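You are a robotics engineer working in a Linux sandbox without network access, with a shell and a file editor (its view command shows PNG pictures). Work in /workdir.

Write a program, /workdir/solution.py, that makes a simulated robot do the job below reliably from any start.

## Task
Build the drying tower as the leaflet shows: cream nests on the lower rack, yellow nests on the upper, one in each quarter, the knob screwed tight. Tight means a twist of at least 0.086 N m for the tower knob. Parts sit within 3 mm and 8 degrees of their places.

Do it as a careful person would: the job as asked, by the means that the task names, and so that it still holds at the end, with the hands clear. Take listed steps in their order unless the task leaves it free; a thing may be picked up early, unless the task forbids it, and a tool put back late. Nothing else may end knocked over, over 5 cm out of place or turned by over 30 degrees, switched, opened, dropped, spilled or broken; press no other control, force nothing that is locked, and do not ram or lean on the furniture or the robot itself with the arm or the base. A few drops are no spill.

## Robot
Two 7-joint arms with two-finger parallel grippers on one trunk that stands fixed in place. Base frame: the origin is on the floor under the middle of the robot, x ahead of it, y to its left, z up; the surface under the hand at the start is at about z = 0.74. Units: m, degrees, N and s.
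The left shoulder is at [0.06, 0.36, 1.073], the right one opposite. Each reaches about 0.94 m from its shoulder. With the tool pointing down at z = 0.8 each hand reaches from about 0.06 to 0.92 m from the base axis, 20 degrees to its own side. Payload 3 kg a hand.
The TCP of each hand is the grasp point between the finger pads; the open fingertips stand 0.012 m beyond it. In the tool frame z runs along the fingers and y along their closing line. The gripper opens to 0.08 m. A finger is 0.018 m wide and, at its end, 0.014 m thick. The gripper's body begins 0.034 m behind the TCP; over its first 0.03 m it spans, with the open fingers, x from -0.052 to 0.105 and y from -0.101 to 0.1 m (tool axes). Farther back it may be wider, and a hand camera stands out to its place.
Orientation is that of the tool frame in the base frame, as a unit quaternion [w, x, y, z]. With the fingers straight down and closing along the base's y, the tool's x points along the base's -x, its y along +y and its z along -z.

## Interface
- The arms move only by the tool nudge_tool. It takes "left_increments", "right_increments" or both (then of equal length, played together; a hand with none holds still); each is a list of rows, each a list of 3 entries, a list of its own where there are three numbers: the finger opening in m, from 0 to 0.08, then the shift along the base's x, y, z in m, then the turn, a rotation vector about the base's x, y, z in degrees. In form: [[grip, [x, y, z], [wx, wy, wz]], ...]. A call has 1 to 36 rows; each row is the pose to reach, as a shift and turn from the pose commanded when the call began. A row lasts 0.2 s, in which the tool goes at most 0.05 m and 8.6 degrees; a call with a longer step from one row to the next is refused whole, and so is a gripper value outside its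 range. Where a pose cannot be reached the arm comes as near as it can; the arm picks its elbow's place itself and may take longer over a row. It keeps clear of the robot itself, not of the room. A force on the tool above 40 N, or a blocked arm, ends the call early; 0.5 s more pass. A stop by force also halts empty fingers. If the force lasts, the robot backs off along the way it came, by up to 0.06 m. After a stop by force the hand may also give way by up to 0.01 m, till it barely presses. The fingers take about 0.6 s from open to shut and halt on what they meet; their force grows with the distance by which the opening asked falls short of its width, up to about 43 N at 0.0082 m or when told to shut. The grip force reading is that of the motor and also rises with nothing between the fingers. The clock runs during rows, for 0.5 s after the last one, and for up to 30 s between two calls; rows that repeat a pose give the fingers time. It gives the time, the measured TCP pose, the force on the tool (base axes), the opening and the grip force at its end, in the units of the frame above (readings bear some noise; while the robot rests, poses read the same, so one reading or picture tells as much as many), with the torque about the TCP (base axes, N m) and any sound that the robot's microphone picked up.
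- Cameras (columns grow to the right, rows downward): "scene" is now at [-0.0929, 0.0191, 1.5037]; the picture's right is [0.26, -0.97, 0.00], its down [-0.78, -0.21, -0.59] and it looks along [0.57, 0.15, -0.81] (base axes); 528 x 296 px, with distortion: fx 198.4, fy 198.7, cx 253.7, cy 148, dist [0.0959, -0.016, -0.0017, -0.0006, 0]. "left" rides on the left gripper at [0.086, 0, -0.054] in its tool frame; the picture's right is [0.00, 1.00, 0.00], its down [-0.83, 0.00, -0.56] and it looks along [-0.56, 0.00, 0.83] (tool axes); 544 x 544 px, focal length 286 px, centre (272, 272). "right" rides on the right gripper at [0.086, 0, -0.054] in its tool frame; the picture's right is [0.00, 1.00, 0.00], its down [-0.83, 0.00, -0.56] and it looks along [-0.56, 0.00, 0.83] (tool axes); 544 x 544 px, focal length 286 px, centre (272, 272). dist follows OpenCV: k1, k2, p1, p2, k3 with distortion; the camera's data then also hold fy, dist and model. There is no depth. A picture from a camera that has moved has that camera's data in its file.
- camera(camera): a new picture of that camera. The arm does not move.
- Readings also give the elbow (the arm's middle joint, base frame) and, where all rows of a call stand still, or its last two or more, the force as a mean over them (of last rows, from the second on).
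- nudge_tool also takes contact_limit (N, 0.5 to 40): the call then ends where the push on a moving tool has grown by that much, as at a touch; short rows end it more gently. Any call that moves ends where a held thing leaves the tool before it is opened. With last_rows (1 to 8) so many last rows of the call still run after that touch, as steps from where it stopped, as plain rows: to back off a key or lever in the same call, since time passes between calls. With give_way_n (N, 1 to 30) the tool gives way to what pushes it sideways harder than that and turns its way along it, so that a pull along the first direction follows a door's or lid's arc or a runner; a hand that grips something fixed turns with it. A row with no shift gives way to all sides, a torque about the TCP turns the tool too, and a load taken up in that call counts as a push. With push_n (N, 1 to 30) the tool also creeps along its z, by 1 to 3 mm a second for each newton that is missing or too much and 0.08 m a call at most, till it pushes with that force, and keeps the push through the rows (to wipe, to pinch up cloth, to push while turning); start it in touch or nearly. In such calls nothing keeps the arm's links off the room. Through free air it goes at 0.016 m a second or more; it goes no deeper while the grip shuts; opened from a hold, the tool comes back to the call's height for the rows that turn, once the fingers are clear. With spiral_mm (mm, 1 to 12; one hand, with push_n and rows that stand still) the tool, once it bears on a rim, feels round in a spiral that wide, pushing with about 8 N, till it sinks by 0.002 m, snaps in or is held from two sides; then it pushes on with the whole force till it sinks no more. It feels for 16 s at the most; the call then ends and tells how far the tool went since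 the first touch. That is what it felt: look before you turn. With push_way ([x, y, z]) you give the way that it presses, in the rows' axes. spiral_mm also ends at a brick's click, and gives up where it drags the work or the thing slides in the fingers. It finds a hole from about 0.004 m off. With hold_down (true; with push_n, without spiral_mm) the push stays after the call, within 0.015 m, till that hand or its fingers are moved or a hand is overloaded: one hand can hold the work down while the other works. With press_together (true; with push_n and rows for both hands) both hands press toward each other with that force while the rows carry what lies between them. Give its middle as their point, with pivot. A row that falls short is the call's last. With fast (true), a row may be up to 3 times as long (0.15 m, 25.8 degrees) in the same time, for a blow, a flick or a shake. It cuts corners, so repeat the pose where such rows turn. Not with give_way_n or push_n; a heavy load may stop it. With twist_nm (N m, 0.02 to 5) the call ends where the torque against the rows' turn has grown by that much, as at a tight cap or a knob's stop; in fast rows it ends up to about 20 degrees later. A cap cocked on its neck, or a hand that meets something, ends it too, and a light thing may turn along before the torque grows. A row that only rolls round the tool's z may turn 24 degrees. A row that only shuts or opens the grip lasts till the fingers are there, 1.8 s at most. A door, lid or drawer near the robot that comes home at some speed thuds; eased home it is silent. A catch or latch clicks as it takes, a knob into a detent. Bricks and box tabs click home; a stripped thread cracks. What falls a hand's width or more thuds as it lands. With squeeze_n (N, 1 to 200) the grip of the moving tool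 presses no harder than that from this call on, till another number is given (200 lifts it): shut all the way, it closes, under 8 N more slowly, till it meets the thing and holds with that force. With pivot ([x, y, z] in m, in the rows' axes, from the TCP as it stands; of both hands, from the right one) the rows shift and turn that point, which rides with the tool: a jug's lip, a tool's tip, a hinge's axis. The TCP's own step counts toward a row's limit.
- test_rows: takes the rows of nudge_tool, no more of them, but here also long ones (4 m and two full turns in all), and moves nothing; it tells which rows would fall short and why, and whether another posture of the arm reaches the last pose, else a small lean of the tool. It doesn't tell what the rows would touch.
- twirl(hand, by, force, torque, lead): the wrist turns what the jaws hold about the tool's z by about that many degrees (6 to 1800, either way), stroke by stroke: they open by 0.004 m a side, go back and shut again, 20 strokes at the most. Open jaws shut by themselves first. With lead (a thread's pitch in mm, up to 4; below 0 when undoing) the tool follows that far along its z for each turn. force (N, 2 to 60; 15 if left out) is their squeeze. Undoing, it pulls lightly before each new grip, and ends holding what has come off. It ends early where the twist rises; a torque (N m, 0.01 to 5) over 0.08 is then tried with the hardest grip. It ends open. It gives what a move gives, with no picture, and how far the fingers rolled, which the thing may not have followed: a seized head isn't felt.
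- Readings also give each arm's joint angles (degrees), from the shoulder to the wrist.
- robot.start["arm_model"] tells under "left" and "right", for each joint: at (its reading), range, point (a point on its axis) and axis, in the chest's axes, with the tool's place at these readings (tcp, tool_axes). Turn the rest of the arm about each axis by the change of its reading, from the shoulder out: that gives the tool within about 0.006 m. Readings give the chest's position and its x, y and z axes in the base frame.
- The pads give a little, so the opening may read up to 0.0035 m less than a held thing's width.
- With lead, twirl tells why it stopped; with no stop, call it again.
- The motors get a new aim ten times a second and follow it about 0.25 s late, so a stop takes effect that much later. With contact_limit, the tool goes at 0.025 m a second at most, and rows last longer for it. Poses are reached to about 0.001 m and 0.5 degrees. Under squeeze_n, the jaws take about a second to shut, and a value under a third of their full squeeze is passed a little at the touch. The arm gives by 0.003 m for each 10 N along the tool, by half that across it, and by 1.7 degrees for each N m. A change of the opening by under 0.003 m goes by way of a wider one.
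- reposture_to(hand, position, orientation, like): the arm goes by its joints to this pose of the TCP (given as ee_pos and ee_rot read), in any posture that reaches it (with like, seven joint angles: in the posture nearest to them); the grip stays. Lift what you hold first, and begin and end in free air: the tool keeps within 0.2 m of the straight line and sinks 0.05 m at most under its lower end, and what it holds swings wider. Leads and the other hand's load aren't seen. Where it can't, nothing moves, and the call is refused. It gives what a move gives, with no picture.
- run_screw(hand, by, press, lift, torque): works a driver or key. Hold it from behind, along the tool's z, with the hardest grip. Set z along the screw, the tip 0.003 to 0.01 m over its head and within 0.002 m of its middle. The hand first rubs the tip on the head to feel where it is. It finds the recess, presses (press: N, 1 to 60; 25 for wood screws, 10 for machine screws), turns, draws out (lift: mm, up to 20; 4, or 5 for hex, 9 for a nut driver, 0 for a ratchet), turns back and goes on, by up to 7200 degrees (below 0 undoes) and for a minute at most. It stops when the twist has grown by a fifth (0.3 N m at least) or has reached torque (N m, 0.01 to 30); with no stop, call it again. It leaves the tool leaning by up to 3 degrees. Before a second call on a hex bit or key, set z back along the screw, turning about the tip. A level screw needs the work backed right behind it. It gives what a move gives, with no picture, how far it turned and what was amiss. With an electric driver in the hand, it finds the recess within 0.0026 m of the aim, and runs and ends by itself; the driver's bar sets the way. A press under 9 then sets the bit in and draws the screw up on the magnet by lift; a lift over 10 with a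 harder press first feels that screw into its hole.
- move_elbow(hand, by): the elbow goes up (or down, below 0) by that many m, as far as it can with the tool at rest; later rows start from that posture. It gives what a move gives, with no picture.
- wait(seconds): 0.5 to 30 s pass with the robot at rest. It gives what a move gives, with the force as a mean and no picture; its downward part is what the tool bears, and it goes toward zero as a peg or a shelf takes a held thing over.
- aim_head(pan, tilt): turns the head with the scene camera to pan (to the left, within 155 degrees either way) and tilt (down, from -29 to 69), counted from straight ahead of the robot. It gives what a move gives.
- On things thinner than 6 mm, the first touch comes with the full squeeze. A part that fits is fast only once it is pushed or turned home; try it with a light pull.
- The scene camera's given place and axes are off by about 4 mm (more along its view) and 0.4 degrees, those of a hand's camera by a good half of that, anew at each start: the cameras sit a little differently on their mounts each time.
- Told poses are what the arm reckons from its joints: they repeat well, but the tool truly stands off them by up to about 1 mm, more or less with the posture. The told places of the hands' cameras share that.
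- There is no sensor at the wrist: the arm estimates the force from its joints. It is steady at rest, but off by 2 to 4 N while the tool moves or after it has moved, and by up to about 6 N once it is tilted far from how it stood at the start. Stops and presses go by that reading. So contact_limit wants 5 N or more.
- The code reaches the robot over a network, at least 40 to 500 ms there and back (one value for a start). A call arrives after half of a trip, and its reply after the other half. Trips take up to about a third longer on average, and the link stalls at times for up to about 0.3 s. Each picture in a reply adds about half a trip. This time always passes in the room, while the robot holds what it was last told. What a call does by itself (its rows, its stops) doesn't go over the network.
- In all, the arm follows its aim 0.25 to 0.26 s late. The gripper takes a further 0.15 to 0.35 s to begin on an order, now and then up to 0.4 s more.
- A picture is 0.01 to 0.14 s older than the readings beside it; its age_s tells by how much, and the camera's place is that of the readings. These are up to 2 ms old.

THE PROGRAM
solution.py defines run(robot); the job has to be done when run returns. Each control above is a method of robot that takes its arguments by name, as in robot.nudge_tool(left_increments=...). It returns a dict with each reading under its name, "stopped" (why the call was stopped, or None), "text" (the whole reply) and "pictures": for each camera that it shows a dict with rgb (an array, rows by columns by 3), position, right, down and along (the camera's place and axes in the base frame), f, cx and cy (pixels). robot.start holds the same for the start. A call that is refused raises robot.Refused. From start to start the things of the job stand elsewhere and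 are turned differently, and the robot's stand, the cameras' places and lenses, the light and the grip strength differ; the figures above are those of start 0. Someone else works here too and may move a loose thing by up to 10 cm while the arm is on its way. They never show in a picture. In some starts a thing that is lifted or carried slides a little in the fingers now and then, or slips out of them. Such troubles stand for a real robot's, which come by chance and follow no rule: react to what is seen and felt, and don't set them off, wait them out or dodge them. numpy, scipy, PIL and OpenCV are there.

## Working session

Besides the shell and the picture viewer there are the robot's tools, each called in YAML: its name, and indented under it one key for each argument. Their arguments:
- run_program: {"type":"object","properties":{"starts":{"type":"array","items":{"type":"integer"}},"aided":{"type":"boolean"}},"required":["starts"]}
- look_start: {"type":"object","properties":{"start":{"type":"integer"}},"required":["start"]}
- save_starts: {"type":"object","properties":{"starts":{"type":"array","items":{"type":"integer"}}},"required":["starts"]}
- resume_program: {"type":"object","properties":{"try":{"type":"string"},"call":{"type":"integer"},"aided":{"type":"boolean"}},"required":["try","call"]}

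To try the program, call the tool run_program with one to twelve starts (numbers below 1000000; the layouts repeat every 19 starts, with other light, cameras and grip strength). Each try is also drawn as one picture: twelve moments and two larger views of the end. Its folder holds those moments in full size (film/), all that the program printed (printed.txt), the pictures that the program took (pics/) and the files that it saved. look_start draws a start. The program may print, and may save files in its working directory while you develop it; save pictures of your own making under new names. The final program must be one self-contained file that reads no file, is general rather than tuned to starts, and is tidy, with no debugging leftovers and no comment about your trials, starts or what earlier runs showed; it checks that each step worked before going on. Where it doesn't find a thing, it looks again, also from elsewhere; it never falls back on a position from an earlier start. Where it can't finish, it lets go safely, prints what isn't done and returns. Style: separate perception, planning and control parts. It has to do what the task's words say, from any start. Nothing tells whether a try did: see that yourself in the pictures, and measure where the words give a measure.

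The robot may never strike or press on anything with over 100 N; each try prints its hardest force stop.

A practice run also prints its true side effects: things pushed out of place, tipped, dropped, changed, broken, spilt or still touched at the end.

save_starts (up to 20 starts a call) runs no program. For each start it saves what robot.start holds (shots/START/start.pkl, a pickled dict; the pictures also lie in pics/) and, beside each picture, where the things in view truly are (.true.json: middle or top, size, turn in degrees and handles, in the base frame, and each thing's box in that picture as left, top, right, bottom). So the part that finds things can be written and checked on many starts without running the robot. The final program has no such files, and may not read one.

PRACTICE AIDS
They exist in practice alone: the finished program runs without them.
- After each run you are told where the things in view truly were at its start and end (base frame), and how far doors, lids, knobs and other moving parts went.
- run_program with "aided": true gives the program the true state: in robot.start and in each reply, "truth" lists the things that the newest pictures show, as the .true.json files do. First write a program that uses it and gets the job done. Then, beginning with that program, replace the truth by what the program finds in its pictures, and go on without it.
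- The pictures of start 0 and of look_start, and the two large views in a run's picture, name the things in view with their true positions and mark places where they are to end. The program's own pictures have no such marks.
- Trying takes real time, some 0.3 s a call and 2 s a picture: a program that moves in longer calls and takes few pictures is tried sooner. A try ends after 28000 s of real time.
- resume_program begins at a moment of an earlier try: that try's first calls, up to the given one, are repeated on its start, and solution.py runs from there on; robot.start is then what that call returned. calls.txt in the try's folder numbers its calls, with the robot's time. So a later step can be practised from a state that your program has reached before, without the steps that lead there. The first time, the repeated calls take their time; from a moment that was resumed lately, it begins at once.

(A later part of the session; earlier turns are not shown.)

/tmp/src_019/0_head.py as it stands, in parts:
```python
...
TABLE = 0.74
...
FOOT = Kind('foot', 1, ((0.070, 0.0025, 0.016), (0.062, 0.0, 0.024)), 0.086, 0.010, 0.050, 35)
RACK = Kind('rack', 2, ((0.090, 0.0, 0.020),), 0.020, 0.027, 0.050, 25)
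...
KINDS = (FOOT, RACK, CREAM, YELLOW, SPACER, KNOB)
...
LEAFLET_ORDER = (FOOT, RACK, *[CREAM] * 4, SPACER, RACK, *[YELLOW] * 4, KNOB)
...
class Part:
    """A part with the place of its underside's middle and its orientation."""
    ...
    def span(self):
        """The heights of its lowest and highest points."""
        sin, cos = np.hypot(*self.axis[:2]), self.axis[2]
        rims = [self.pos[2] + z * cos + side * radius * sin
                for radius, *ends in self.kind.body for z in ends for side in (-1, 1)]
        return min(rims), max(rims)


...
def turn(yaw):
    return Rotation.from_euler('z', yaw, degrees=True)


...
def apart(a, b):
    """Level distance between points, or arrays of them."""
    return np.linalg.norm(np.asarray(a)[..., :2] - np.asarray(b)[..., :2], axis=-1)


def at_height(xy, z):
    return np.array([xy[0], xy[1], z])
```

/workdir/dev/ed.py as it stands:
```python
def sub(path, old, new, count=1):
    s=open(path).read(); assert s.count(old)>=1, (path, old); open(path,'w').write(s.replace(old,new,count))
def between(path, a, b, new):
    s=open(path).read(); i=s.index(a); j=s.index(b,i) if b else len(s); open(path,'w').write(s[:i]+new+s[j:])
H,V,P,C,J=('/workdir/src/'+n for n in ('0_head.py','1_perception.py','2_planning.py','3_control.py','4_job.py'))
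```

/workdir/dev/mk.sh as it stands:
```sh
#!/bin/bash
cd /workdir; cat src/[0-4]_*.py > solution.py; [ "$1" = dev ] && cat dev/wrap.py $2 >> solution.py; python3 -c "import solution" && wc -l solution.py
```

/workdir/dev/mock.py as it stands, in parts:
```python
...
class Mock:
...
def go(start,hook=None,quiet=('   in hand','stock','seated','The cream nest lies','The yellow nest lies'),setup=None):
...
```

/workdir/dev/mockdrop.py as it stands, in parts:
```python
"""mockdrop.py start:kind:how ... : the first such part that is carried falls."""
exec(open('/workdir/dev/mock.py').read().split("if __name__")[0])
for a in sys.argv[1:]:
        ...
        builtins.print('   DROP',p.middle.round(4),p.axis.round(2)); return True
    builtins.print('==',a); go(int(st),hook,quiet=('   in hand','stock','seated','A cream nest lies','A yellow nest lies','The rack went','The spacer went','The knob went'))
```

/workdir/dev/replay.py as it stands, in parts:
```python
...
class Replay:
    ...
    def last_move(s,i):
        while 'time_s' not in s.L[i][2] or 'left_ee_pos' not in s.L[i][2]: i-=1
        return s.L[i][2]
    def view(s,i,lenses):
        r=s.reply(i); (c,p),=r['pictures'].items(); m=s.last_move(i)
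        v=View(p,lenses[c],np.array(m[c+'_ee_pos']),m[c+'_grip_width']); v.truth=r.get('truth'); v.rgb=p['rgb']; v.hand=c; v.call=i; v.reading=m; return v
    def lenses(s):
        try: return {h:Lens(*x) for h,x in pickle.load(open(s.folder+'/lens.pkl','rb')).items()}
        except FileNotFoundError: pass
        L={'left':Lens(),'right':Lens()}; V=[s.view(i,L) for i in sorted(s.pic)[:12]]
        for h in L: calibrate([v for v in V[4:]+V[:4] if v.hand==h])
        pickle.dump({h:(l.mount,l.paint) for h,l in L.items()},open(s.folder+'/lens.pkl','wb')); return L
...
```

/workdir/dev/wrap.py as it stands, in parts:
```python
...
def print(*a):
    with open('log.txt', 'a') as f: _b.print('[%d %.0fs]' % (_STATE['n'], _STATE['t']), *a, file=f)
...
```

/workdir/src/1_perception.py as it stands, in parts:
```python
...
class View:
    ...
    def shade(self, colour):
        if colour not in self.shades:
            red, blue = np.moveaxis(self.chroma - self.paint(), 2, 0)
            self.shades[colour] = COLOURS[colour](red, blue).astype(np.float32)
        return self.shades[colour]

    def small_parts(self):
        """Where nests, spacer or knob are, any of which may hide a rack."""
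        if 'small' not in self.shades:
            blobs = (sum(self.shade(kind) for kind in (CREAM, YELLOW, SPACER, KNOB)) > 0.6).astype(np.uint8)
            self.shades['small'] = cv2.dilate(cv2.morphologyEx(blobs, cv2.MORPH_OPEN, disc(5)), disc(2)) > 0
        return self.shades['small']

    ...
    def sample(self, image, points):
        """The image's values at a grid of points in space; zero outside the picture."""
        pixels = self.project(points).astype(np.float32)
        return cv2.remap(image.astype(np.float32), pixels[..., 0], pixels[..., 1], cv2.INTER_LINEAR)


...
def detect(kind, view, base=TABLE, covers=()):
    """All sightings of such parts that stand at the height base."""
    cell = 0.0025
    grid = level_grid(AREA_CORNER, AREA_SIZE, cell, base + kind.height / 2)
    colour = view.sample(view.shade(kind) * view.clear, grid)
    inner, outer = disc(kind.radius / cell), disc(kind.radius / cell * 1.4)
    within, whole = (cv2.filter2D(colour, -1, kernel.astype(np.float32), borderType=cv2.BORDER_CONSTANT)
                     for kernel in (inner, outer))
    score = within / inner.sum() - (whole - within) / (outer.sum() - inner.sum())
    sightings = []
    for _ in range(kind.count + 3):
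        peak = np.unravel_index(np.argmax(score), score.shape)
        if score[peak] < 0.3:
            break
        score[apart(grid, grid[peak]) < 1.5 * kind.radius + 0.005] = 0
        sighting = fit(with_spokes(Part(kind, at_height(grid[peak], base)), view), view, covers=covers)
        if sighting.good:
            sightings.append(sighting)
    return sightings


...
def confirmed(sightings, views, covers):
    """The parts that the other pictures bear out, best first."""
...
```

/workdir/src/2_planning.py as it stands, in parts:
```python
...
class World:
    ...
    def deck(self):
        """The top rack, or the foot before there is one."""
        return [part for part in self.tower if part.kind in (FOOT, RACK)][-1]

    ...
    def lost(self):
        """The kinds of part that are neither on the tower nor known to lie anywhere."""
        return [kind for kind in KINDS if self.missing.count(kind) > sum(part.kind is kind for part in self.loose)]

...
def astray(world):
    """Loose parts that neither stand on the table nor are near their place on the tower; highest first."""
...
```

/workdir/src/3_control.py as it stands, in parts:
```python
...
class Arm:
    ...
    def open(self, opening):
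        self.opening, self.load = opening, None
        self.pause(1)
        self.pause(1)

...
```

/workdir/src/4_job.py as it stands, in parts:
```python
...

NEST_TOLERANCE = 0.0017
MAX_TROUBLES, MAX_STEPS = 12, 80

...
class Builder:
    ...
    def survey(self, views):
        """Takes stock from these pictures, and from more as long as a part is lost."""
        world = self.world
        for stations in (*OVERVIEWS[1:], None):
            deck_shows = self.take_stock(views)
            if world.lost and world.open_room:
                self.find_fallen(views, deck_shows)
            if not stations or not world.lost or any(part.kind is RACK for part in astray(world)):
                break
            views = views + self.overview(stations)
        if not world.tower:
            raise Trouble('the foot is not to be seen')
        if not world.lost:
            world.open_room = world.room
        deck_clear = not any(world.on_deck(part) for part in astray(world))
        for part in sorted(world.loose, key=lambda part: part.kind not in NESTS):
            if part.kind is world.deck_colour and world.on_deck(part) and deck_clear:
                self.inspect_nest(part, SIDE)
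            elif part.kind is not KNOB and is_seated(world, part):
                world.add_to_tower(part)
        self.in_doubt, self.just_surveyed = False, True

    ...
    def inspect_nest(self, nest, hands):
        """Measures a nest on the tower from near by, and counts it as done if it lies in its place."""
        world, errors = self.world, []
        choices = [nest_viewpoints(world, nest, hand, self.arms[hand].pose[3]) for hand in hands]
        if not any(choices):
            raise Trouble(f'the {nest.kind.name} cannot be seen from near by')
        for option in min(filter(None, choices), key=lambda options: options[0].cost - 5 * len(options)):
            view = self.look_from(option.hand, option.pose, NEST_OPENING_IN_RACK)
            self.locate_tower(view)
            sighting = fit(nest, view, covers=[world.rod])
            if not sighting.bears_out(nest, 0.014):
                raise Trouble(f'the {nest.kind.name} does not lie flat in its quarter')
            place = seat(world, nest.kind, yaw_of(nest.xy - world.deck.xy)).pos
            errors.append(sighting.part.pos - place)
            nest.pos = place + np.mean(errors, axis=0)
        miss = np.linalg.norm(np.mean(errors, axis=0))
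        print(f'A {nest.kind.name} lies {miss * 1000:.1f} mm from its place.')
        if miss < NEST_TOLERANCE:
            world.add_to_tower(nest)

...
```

```bash
cd /workdir; export OMP_NUM_THREADS=1 OPENBLAS_NUM_THREADS=1; cat > dev/t_deck.py <<'E'
"""Is the top rack found in each round of overview pictures?"""
import sys
exec(open('/workdir/dev/replay.py').read())
n=bad=0
for run in sys.argv[1:]:
    R=Replay(run)
    try: L=R.lenses()
    except Exception as e: continue
    cams=sorted(R.pic)
    def at(i,x):
        h=R.L[i][1]['camera']; p=R.last_move(i)[h+'_ee_pos']; return h=='left' and abs(p[0]-x)<.003 and abs(p[1]-.3)<.003 and p[2]>1.07
    for k,i in enumerate(cams[12:-3],12):
        if not at(i,.38): continue
        V=[R.view(j,L) for j in cams[k:k+4]]
        T={(t['name'],tuple(t['centre'])):t for v in V for t in v.truth}.values()
        racks=[t for t in T if 'pink' in t['name'] and round(t['centre'][2],3) in(.773,.774,.775,.827,.828,.829) and t['tilt']<2]
        if not racks: continue
        top=max(racks,key=lambda t:t['centre'][2]); c=np.array(top['centre']); base=.764 if c[2]<.8 else .818
        nests=sum('steamed' in t['name'] and 0<t['centre'][2]-c[2]<.01 and apart(t['centre'],c)<.08 for t in T)
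        S=[s for v in V for s in detect(RACK,v,base) if apart(s.part.pos,c)<.13]
        D=confirmed(S,V,[]); n+=1
        if not D or apart(D[0].pos,c)>.004: bad+=1; print(run[-11:],i,'nests',nests,'base',base,'sightings',len(S),D and D[0].pos-c,flush=True)
print(n,bad)
E
(python3 dev/t_deck.py runs/018_* > /tmp/d1.txt &  python3 dev/t_deck.py runs/019_* runs/017_* > /tmp/d2.txt; wait); cat /tmp/d1.txt /tmp/d2.txt
```

```text
018_start38 259 nests 4 base 0.764 sightings 0 []
018_start38 519 nests 4 base 0.818 sightings 0 []
018_start39 217 nests 4 base 0.764 sightings 0 []
018_start39 285 nests 4 base 0.764 sightings 0 []
018_start39 495 nests 4 base 0.818 sightings 0 []
018_start41 290 nests 4 base 0.764 sightings 0 []
018_start41 366 nests 4 base 0.764 sightings 0 []
018_start41 418 nests 4 base 0.764 sightings 0 []
018_start41 441 nests 4 base 0.764 sightings 0 []
018_start41 587 nests 4 base 0.818 sightings 0 []
018_start48 364 nests 4 base 0.764 sightings 0 []
018_start48 425 nests 4 base 0.764 sightings 0 []
018_start49 198 nests 4 base 0.764 sightings 0 []
018_start49 244 nests 4 base 0.764 sightings 0 []
018_start49 454 nests 4 base 0.818 sightings 0 []
018_start49 573 nests 4 base 0.818 sightings 0 []
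018_start49 665 nests 4 base 0.818 sightings 0 []
018_start49 761 nests 4 base 0.818 sightings 0 []
018_start49 863 nests 4 base 0.818 sightings 0 []
018_start49 954 nests 4 base 0.818 sightings 0 []
018_start49 1057 nests 4 base 0.818 sightings 0 []
018_start51 260 nests 4 base 0.764 sightings 0 []
018_start51 294 nests 4 base 0.764 sightings 0 []
018_start51 493 nests 4 base 0.818 sightings 0 []
018_start52 349 nests 4 base 0.764 sightings 0 []
018_start52 545 nests 4 base 0.818 sightings 0 []
018_start52 597 nests 4 base 0.818 sightings 0 []
018_start52 676 nests 4 base 0.818 sightings 0 []
018_start52 727 nests 4 base 0.818 sightings 0 []
018_start52 806 nests 4 base 0.818 sightings 0 []
018_start52 886 nests 4 base 0.818 sightings 0 []
93 31
019_start32 249 nests 4 base 0.764 sightings 0 []
019_start32 285 nests 4 base 0.764 sightings 0 []
019_start32 332 nests 4 base 0.764 sightings 0 []
019_start32 574 nests 4 base 0.818 sightings 0 []
019_start37 247 nests 4 base 0.764 sightings 0 []
019_start37 468 nests 4 base 0.818 sightings 0 []
019_start42 362 nests 4 base 0.818 sightings 0 []
019_start43 488 nests 4 base 0.818 sightings 0 []
019_start44 223 nests 4 base 0.764 sightings 0 []
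019_start44 272 nests 4 base 0.764 sightings 0 []
019_start44 410 nests 4 base 0.818 sightings 0 []
019_start50 209 nests 4 base 0.764 sightings 0 []
019_start50 468 nests 4 base 0.818 sightings 0 []
019_start50 498 nests 4 base 0.818 sightings 0 []
019_start50 530 nests 4 base 0.818 sightings 0 []
019_start53 275 nests 4 base 0.764 sightings 0 []
019_start53 446 nests 3 base 0.818 sightings 0 []
019_start53 505 nests 4 base 0.818 sightings 0 []
019_start55 273 nests 4 base 0.764 sightings 0 []
019_start55 547 nests 4 base 0.818 sightings 0 []
019_start55 565 nests 4 base 0.818 sightings 0 []
019_start55 582 nests 4 base 0.818 sightings 0 []
019_start55 601 nests 4 base 0.818 sightings 0 []
019_start55 619 nests 4 base 0.818 sightings 0 []
019_start55 635 nests 4 base 0.818 sightings 0 []
017_start19 195 nests 4 base 0.764 sightings 0 []
66 26
```

```bash
cd /workdir; export OMP_NUM_THREADS=1 OPENBLAS_NUM_THREADS=1; python3 - <<'E'
exec(open('/workdir/dev/ed.py').read())
sub(V,"""    colour = view.sample(view.shade(kind) * view.clear, grid)
    inner, outer""","""    shade = np.maximum(view.shade(RACK), view.small_parts()) if kind is RACK and base > TABLE else view.shade(kind)
    colour = view.sample(shade * view.clear, grid)
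    inner, outer""")
E
(python3 dev/t_deck.py runs/018_* > /tmp/d1.txt &  python3 dev/t_deck.py runs/019_* runs/017_* > /tmp/d2.txt; wait); cat /tmp/d1.txt /tmp/d2.txt
```

```text
93 0
66 0
```

```bash
cd /workdir; export OMP_NUM_THREADS=1 OPENBLAS_NUM_THREADS=1; python3 dev/final.py runs/017_* runs/016_* | tail -30; cat runs/01[789]_*/log.txt | grep -o "lies [0-9.]* mm" | awk '{print $2}' | python3 -c "
import sys,numpy as np
a=np.array([float(x) for x in sys.stdin]); print(len(a),[(t,round((a>t).mean(),2)) for t in (1,1.3,1.5,1.7,2,2.5,3)])"
```

```text
017_start19 c0.2(4) c0.7(4) c0.2(4) c0.8(4) y0.5(4) y0.2(4) y0.5(4) y0.3(4)
017_start20 c1.5(3) c2.0(3) c1.0(3) c1.7(3) y0.6(3) y1.7(3) y0.3(3) y0.2(3)
017_start22 c1.3(3) c0.2(3) c1.0(3) c0.5(3) y0.8(3) y0.3(3) y1.2(3) y0.2(3)
017_start24 c0.3(3) c1.0(3) c0.3(3) c1.1(3) y0.3(3) y0.6(3) y1.1(3) y1.2(3)
017_start25 c0.9(3) c0.7(3) c0.3(3) c0.2(3) y0.6(3) y0.2(3) y0.7(3) y1.0(3)
017_start26 c1.6(2) c0.2(2) c0.6(2) c0.2(2) y0.3(2) y0.3(2) y1.2(2) y1.2(2)
017_start29 c1.4(2) c0.9(2) c1.3(2) c0.4(2) y0.1(2) y0.4(2) y0.4(2) y0.9(2)
017_start30 c0.9(3) c1.2(3) c0.7(3) c0.8(3) y1.2(3) y1.1(3) y1.0(3) y0.3(3)
017_start31 c0.6(3) c1.1(3) c0.2(3) c0.9(3) y1.1(3) y0.6(3) y0.8(3) y0.5(3)
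017_start34 c0.5(3) c1.2(3) c0.5(3) c0.3(3) y0.9(3) y0.5(3) y1.3(3) y0.9(3)
017_start36 c1.2(3) c0.6(3) c0.5(3) c1.7(3) y1.1(3) y0.3(3) y1.7(3) y0.9(3)
017_start47 c1.3(3) c0.5(3) c1.1(3) c1.2(3) y0.8(3) y2.4(3) y0.9(3) y1.1(3)
/016_start7 c0.9(1) c0.4(1) c1.3(1) y1.1(1) y0.4(1) y1.5(1) y1.2(1)
n 103 rms 0.93 top [1.7 1.7 1.7 1.7 2.  2.4]
546 [(1, np.float64(0.46)), (1.3, np.float64(0.31)), (1.5, np.float64(0.23)), (1.7, np.float64(0.17)), (2, np.float64(0.11)), (2.5, np.float64(0.07)), (3, np.float64(0.04))]
```

```bash
cd /workdir; python3 - <<'E'
exec(open('/workdir/dev/ed.py').read())
sub(J,"""NEST_TOLERANCE = 0.0017
""","""NEST_TOLERANCE = 0.0017       # as measured; a nest that is farther off is laid anew
LATE_TOLERANCE = 0.0023       # the same, once the next part of the leaflet is on
""")
sub(J,"""        if miss < NEST_TOLERANCE:
""","""        if miss < (LATE_TOLERANCE if world.stack_top > world.deck.span[1] + 0.01 else NEST_TOLERANCE):
""")
sub(J,"""            if not stations or not world.lost or any(part.kind is RACK for part in astray(world)):
""","""            if not stations or (deck_shows and not world.lost) or any(part.kind is RACK for part in astray(world)):
""")
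sub(J,'''"""Takes stock from these pictures, and from more as long as a part is lost."""''','''"""Takes stock from these pictures, and from more as long as the tower or a part is not found."""''')
E
cat dev/mock.py; ls shots | wc -l
```

```text
"""A kinematic stand-in for the robot with flat-shaded pictures, to catch logic errors offline."""
import sys,time,traceback
exec(open('/workdir/dev/replay.py').read())
PAINT=np.array([80,120,95.])
def col(r,b,g=110): return g*np.array([np.exp(r)*PAINT[0]/PAINT[1],1,np.exp(b)*PAINT[2]/PAINT[1]])
COL={FOOT:col(.55,-.1,70),RACK:col(1.0,.6,45),CREAM:col(.26,-.03,190),YELLOW:col(.45,-1.4,170),SPACER:col(-.05,-.5,130),KNOB:col(1.3,0,50),ROD:col(.42,.25,120),'wood':col(.55,-.1,80)}
rng0=np.random.default_rng(0); TEX=cv2.GaussianBlur(rng0.normal(size=(1000,1200)).astype(np.float32),(0,0),1.5); TEX/=TEX.std()
def hit(part,o,d,r,z0,z1):
    A=part.rot.as_matrix(); o=(o-part.pos)@A; d=d@A
    a=(d[:,:2]**2).sum(1)+1e-12; b=d[:,:2]@o[:2]; c=o[:2]@o[:2]-r*r; D=b*b-a*c; q=np.sqrt(np.maximum(D,0))
    dz=np.where(abs(d[:,2])<1e-9,1e-9,d[:,2]); u,v=(z0-o[2])/dz,(z1-o[2])/dz
    t0=np.maximum((-b-q)/a,np.minimum(u,v)); t1=np.minimum((-b+q)/a,np.maximum(u,v))
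    return np.where((D>0)&(t1>t0)&(t0>0),t0,np.inf),o,d
class Mock:
    class Refused(Exception): pass
    def __init__(s,start,seed=0,hook=None):
        st=pickle.load(open(f'/workdir/shots/{start}/start.pkl','rb')); s.rng=np.random.default_rng(seed); s.hook=hook
        T={}
        for f in glob.glob(f'/workdir/shots/{start}/pics/*.true.json'):
            j=json.load(open(f))
            for t in (j if isinstance(j,list) else j['things']): T[(t['name'],*np.round(t['centre'],2))]=t
        s.parts=true_parts(T.values())
        for p in s.parts: p.pos[2]=TABLE
        s.p={h:np.array(st[h+'_ee_pos']) for h in SIDE}; s.r={h:FINGERS_DOWN for h in SIDE}; s.w={h:.08 for h in SIDE}; s.yaw={h:0. for h in SIDE}
        s.held={h:None for h in SIDE}; s.t=0; s.n=0; s.start=s.reply(); s.turns=0
    @property
    def foot(s): return next(p for p in s.parts if p.kind is FOOT)
    def reply(s,stopped=None):
        r={'time_s':s.t,'stopped':stopped,'text':'','pictures':{}}; s.n+=1
        for h in SIDE:
            y=yaw_of(s.r[h].as_matrix()[:,1])-90; s.yaw[h]+=wrap(y-s.yaw[h])
            r.update({h+'_ee_pos':s.p[h].tolist(),h+'_ee_rot':np.roll(s.r[h].as_quat(),1).tolist(),h+'_grip_width':s.w[h],h+'_force':[0,0,0],
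                      h+'_joint angles':easy_joints(h,np.r_[s.p[h],s.yaw[h],0]).tolist()})
        return r
    def floor(s,p):
        z=TABLE
        for q in s.parts:
            if q is p or any(q is (x and x[0]) for x in s.held.values()) or q.pos[2]>p.pos[2]+.006: continue
            d=apart(p.pos,q.pos)
            if d<.006 and q.kind not in NESTS: z=max(z,q.pos[2]+q.kind.height)
            elif q.kind is RACK and d<RACK_INSIDE: z=max(z,q.pos[2]+RACK_FLOOR)
        return z
    def drop(s,h):
        p=s.held[h][0]; s.held[h]=None; mid=p.pos+p.rot.apply(UP)*p.kind.height/2; ax=p.rot.apply(UP)
        if p.kind is FOOT: p.pos[2]=TABLE; return
        if p.tilt>3: builtins.print('   let go at tilt %.0f'%p.tilt,p.kind.name,p.middle.round(3),'low %.3f'%p.span[0],'lean %.0f'%np.degrees(np.arccos(-s.r[h].apply(UP)[2])))
        if p.tilt>90 and p.kind is not KNOB: q=flipped(p); p.pos,p.rot=q.pos,q.rot
        if p.tilt<(65 if p.kind in NESTS else 25): p.rot=turn(p.yaw); p.pos=at_height(mid,p.pos[2]); p.pos[2]=s.floor(p)
        elif p.tilt>150: p.rot=turn(p.yaw)*Rotation.from_rotvec([np.pi,0,0]); p.pos=at_height(mid,TABLE+p.kind.height)
        else: s.lay(p,mid,yaw_of(ax))
        if apart(p.pos,s.foot.pos)<.006:
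            p.pos[:2]=s.foot.xy
            if p.kind is KNOB: p.pos[2]=ROD_TIP-.007; s.turns=0
        elif p.kind in NESTS: p.pos[:2]+=s.rng.normal(size=2)*.0007
    def lay(s,p,xy,yaw,base=TABLE):
        p.rot=turn(yaw)*Rotation.from_rotvec([0,np.pi/2,0]); p.pos=at_height(xy,base+p.kind.radius)-p.rot.apply(UP)*p.kind.height/2
    def nudge_tool(s,left_increments=None,right_increments=None,contact_limit=None,**k):
        h='left' if left_increments else 'right'; rows=left_increments or right_increments
        assert 1<=len(rows)<=36
        p0,r0=s.p[h].copy(),s.r[h]; pp,pr=np.zeros(3),Rotation.identity()
        for g,d,w in rows:
            R=Rotation.from_rotvec(w,degrees=True)
            if np.linalg.norm(d-pp)>.0501 or np.degrees((R*pr.inv()).magnitude())>8.61 or not 0<=g<=.08: raise s.Refused('row steps farther')
            pp,pr=np.array(d),R
        for g,d,w in rows:
            s.t+=.2; s.p[h]=p0+d; s.r[h]=Rotation.from_rotvec(w,degrees=True)*r0; s.yaw[h]+=wrap(yaw_of(s.r[h].as_matrix()[:,1])-90-s.yaw[h])
            if s.held[h] and g>0: s.drop(h)
            if g==0 and not s.held[h]:
                c=[(np.linalg.norm(p.pos+p.rot.apply(UP)*(p.kind.grip_z if p.tilt<30 else p.kind.height/2)-s.p[h]),i) for i,p in enumerate(s.parts)]; dd,i=min(c)
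                if dd<.02 and s.w[h]>.01:
                    p=s.parts[i]; b=s.r[h].inv(); rel=b.apply(p.pos-s.p[h]); rel[1]=0; s.held[h]=(p,rel,b*p.rot); s.w[h]=p.kind.width
                else: s.w[h]=0
            elif g>0: s.w[h]=g
            if s.held[h]:
                p,rel,rr=s.held[h]; p.pos=s.p[h]+s.r[h].apply(rel); p.rot=s.r[h]*rr
                if s.hook and s.hook(s,h,p): s.w[h]=0; return s.reply('the held thing left the tool')
        s.t+=.7; return s.reply()
    def reposture_to(s,hand,position,orientation,like):
        s.p[hand]=np.array(position); s.r[hand]=Rotation.from_quat(np.roll(orientation,-1)); s.t+=4
        s.yaw[hand]=bearing(hand,s.p[hand])+SIDE[hand]*like[6]; return s.reply()
    def test_rows(s,**k): return {'text':'all rows are reached','stopped':None}
    def twirl(s,hand,by,force,torque=None,lead=None):
        if s.held[hand]: s.drop(hand)
        k=next(p for p in s.parts if p.kind is KNOB); s.turns+=1; s.t+=60; s.w[hand]=.042
        if apart(k.pos,s.foot.pos)<.006 and s.turns>=3: k.pos[2]=s.floor(k); return s.reply('the twist at the wrist rose to the torque asked for')
        return s.reply()
    def camera(s,camera):
        h=camera; A=s.r[h].as_matrix(); o=s.p[h]+A@[.086,0,-.054]; al=np.array([-.56,0,.83]); al/=np.linalg.norm(al)
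        ax=np.array([A@[0,1,0],A@[-al[2],0,al[0]],A@al]); px=np.indices((544,544))[::-1].reshape(2,-1).T
        d=np.c_[(px-271.5)/286,np.ones(len(px))]@ax; t=np.where(d[:,2]<-1e-3,(TABLE-o[2])/np.minimum(d[:,2],-1e-3),9); q=o+d*t[:,None]
        on=(q[:,0]>.22)&(q[:,0]<.98)&(q[:,1]>-.42)&(q[:,1]<1.)
        tex=cv2.remap(TEX,((q[:,1]+.5)*750).astype(np.float32).reshape(544,544),(q[:,0]*750).astype(np.float32).reshape(544,544),cv2.INTER_LINEAR).ravel()
        im=np.where(on[:,None],PAINT*(1+.06*tex[:,None]),col(.62,-.05,50))
        for p in s.parts+[Part(ROD,s.foot.pos)]:
            m=p.pos+p.rot.apply(UP)*p.kind.height/2-o; rr=np.hypot(p.kind.radius,p.kind.height/2)
            idx=np.flatnonzero((d@m)**2>(m@m-rr*rr)*(d*d).sum(1))
            if not len(idx): continue
            def put(tt,c):
                k=tt<t[idx]; t[idx[k]]=tt[k]; im[idx[k]]=c
            if p.kind is RACK:
                tt,oo,dd=hit(p,o,d[idx],.09,0,.02); X=lambda z:oo+dd*((z-oo[2])/dd[:,2])[:,None]
                lo,hi,sp=X(RACK_FLOOR),X(.02),X(SPOKE_TOP); inside=(np.hypot(*hi[:,:2].T)<RACK_INSIDE)
                mesh=inside&(np.hypot(*lo[:,:2].T)<RACK_INSIDE)&(np.maximum(np.minimum(lo,sp),-np.maximum(lo,sp))[:,:2].min(1)>SPOKE_HALF_WIDTH)
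                tf=(RACK_FLOOR-oo[2])/dd[:,2]; put(np.where(mesh,tf,np.inf),COL[RACK]); put(np.where(mesh,np.inf,np.where(inside,tf,tt)),COL['wood'])
                put(hit(p,o,d[idx],HUB_RADIUS,0,.02)[0],COL['wood'])
            else:
                for cyl in p.kind.body: put(hit(p,o,d[idx],*cyl)[0],COL[p.kind])
        rgb=np.clip(im.reshape(544,544,3),0,255).astype(np.uint8); s.last=rgb; s.t+=.5
        return dict(s.reply(),pictures={h:dict(rgb=rgb,position=o,right=ax[0],down=ax[1],along=ax[2],f=286,cx=272,cy=272)})
    def verdict(s):
        f=s.foot; R=sorted((p for p in s.parts if p.kind is RACK),key=lambda p:p.pos[2]); e=[]
        for p in s.parts:
            if p.kind in NESTS:
                r=R[p.kind is YELLOW]; a=yaw_of(p.xy-f.xy); a+=wrap(r.yaw+45-a,90); e.append(np.linalg.norm(p.pos-at_height(f.xy+NEST_CIRCLE*heading(a),r.pos[2]+RACK_FLOOR))*1000)
        return 'nests max %.1f'%max(e),[(p.kind.name[:3],round(float(p.pos[2]),3)) for p in s.parts if p.kind not in NESTS and apart(p.pos,f.pos)<.003]
def calibrate(views): views[0].lens.paint=measure_paint(views); return 0
def go(start,hook=None,quiet=('   in hand','stock','seated','The cream nest lies','The yellow nest lies'),setup=None):
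    global print
    M=Mock(start,hook=hook); t0=time.time()
    if setup: setup(M)
    def print(*a):
        if not str(a[0]).startswith(quiet): builtins.print('  [%d %.0fs]'%(M.n,M.t),*a,flush=True)
    try: run(M)
    except Exception: traceback.print_exc()
    builtins.print(start,len(M.parts),M.verdict(),'%.0fs'%(time.time()-t0),flush=True); return M
if __name__=='__main__':
    for a in sys.argv[1:]: go(int(a))
19
```

```bash
cd /workdir; export OMP_NUM_THREADS=1 OPENBLAS_NUM_THREADS=1; cat > dev/mockrand.py <<'E'
"""mockrand.py SEEDS: the stand-in on layouts drawn at random from the spread of the known ones."""
import sys
src=open('/workdir/dev/mock.py').read(); exec(src[:src.index("if __name__")])
POOL={k:[] for k in KINDS}; gaps=[]
for st in range(19):
    P=Mock(st).parts
    for p in P: POOL[p.kind].append(p.xy.copy())
    gaps.append(min(apart(a.pos,b.pos)-a.kind.radius-b.kind.radius for a,b in combinations(P,2)))
if not sys.argv[1:]:
    builtins.print(np.round(gaps,3))
    for k,v in POOL.items(): builtins.print(k.name,len(v),np.min(v,0),np.max(v,0))
def scatter(seed):
    def setup(M):
        rng=np.random.default_rng(seed)
        while True:
            out=[]
            for k in sorted(LEAFLET_ORDER,key=lambda k:-k.radius if k is not FOOT else -1):
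                for _ in range(300):
                    xy=POOL[k][rng.integers(len(POOL[k]))]+rng.normal(size=2)*.02
                    if xy[1]>-.38 and all(apart(xy,o.pos)>k.radius+o.kind.radius+min(gaps) for o in out): out.append(Part(k,at_height(xy,TABLE),turn(rng.uniform(0,360)))); break
            if len(out)==13: break
        M.parts=out
    return setup
for a in sys.argv[1:]: builtins.print('seed',a); go(int(a)%19,quiet=('A cream nest lies','A yellow nest lies'),setup=scatter(int(a)))
E
python3 dev/mockrand.py; (timeout 560 python3 dev/mockrand.py 0 1 2 3 4 5 > /tmp/m1.txt 2>&1 & timeout 560 python3 dev/mockrand.py 6 7 8 9 10 11 > /tmp/m2.txt 2>&1; wait); cat /tmp/m1.txt /tmp/m2.txt | cut -c1-170
```

```text
[0.041 0.042 0.022 0.043 0.027 0.029 0.029 0.032 0.036 0.034 0.04  0.035
 0.028 0.036 0.037 0.028 0.032 0.022 0.041]
foot 19 [ 0.474 -0.087] [0.789 0.185]
rack 38 [0.335 0.142] [0.793 0.468]
cream nest 76 [ 0.349 -0.368] [0.841 0.195]
yellow nest 76 [ 0.327 -0.384] [0.905 0.164]
spacer 19 [ 0.328 -0.147] [0.726 0.263]
knob 19 [ 0.334 -0.276] [0.698 0.276]
seed 0
  [149 270s] Moving a yellow nest aside.
  [312 720s] The tower is built and its knob is tight.
0 13 ('nests max 1.1', [('foo', 0.74), ('rac', 0.818), ('rac', 0.764), ('kno', 0.838), ('spa', 0.784)]) 32s
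seed 1
  [258 453s] Bringing a yellow nest nearer.
  [304 701s] The tower is built and its knob is tight.
1 13 ('nests max 1.0', [('foo', 0.74), ('rac', 0.764), ('rac', 0.818), ('kno', 0.838), ('spa', 0.784)]) 32s
seed 2
  [29 63s] Moving the foot to where both hands can work on it.
  [171 303s] Bringing a rack nearer.
  [283 494s] Bringing a yellow nest nearer.
  [333 750s] The tower is built and its knob is tight.
2 13 ('nests max 1.1', [('foo', 0.74), ('rac', 0.764), ('rac', 0.818), ('kno', 0.838), ('spa', 0.784)]) 33s
seed 3
  [29 64s] Moving the foot to where both hands can work on it.
  [250 433s] Bringing a yellow nest nearer.
  [298 688s] The tower is built and its knob is tight.
3 13 ('nests max 1.6', [('foo', 0.74), ('rac', 0.764), ('rac', 0.818), ('kno', 0.838), ('spa', 0.784)]) 32s
seed 4
  [148 264s] Moving a knob aside.
  [176 311s] Bringing a rack nearer.
  [327 742s] The tower is built and its knob is tight.
4 13 ('nests max 1.1', [('foo', 0.74), ('rac', 0.764), ('rac', 0.818), ('kno', 0.838), ('spa', 0.784)]) 34s
seed 5
  [29 64s] Moving a rack aside.
  [311 718s] The tower is built and its knob is tight.
5 13 ('nests max 1.1', [('foo', 0.74), ('rac', 0.818), ('rac', 0.764), ('kno', 0.838), ('spa', 0.784)]) 34s
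seed 6
  [30 65s] Moving a yellow nest aside.
  [171 313s] Moving a knob aside.
  [319 741s] The tower is built and its knob is tight.
6 13 ('nests max 1.6', [('foo', 0.74), ('rac', 0.818), ('rac', 0.764), ('kno', 0.838), ('spa', 0.784)]) 32s
seed 7
  [29 64s] Moving the foot to where both hands can work on it.
  [172 314s] Moving a yellow nest aside.
  [187 335s] Moving a yellow nest aside.
  [334 766s] The tower is built and its knob is tight.
7 13 ('nests max 1.7', [('foo', 0.74), ('rac', 0.764), ('rac', 0.818), ('kno', 0.838), ('spa', 0.784)]) 36s
seed 8
  [150 275s] Moving a yellow nest aside.
  [256 454s] Bringing a yellow nest nearer.
  [306 712s] The tower is built and its knob is tight.
8 13 ('nests max 1.6', [('foo', 0.74), ('rac', 0.764), ('rac', 0.818), ('kno', 0.838), ('spa', 0.784)]) 31s
seed 9
  [243 430s] Bringing a yellow nest nearer.
  [298 701s] The tower is built and its knob is tight.
9 13 ('nests max 1.6', [('foo', 0.74), ('rac', 0.764), ('rac', 0.818), ('kno', 0.838), ('spa', 0.784)]) 31s
seed 10
  [152 287s] Moving a knob aside.
  [237 428s] Bringing a yellow nest nearer.
  [270 481s] Bringing a yellow nest nearer.
  [318 733s] The tower is built and its knob is tight.
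10 13 ('nests max 1.2', [('foo', 0.74), ('rac', 0.818), ('rac', 0.764), ('kno', 0.838), ('spa', 0.784)]) 35s
seed 11
  [30 65s] Moving the foot to where both hands can work on it.
  [172 313s] Moving a yellow nest aside.
  [316 733s] The tower is built and its knob is tight.
11 13 ('nests max 1.6', [('foo', 0.74), ('rac', 0.764), ('rac', 0.818), ('kno', 0.838), ('spa', 0.784)]) 34s
```

```bash
cd /workdir; export OMP_NUM_THREADS=1 OPENBLAS_NUM_THREADS=1; dev/mk.sh dev dev/x_drop.py; nohup python3 dev/mockrand.py $(seq 12 71) > /tmp/m3.txt 2>&1 &
```

```text
1925 solution.py
```

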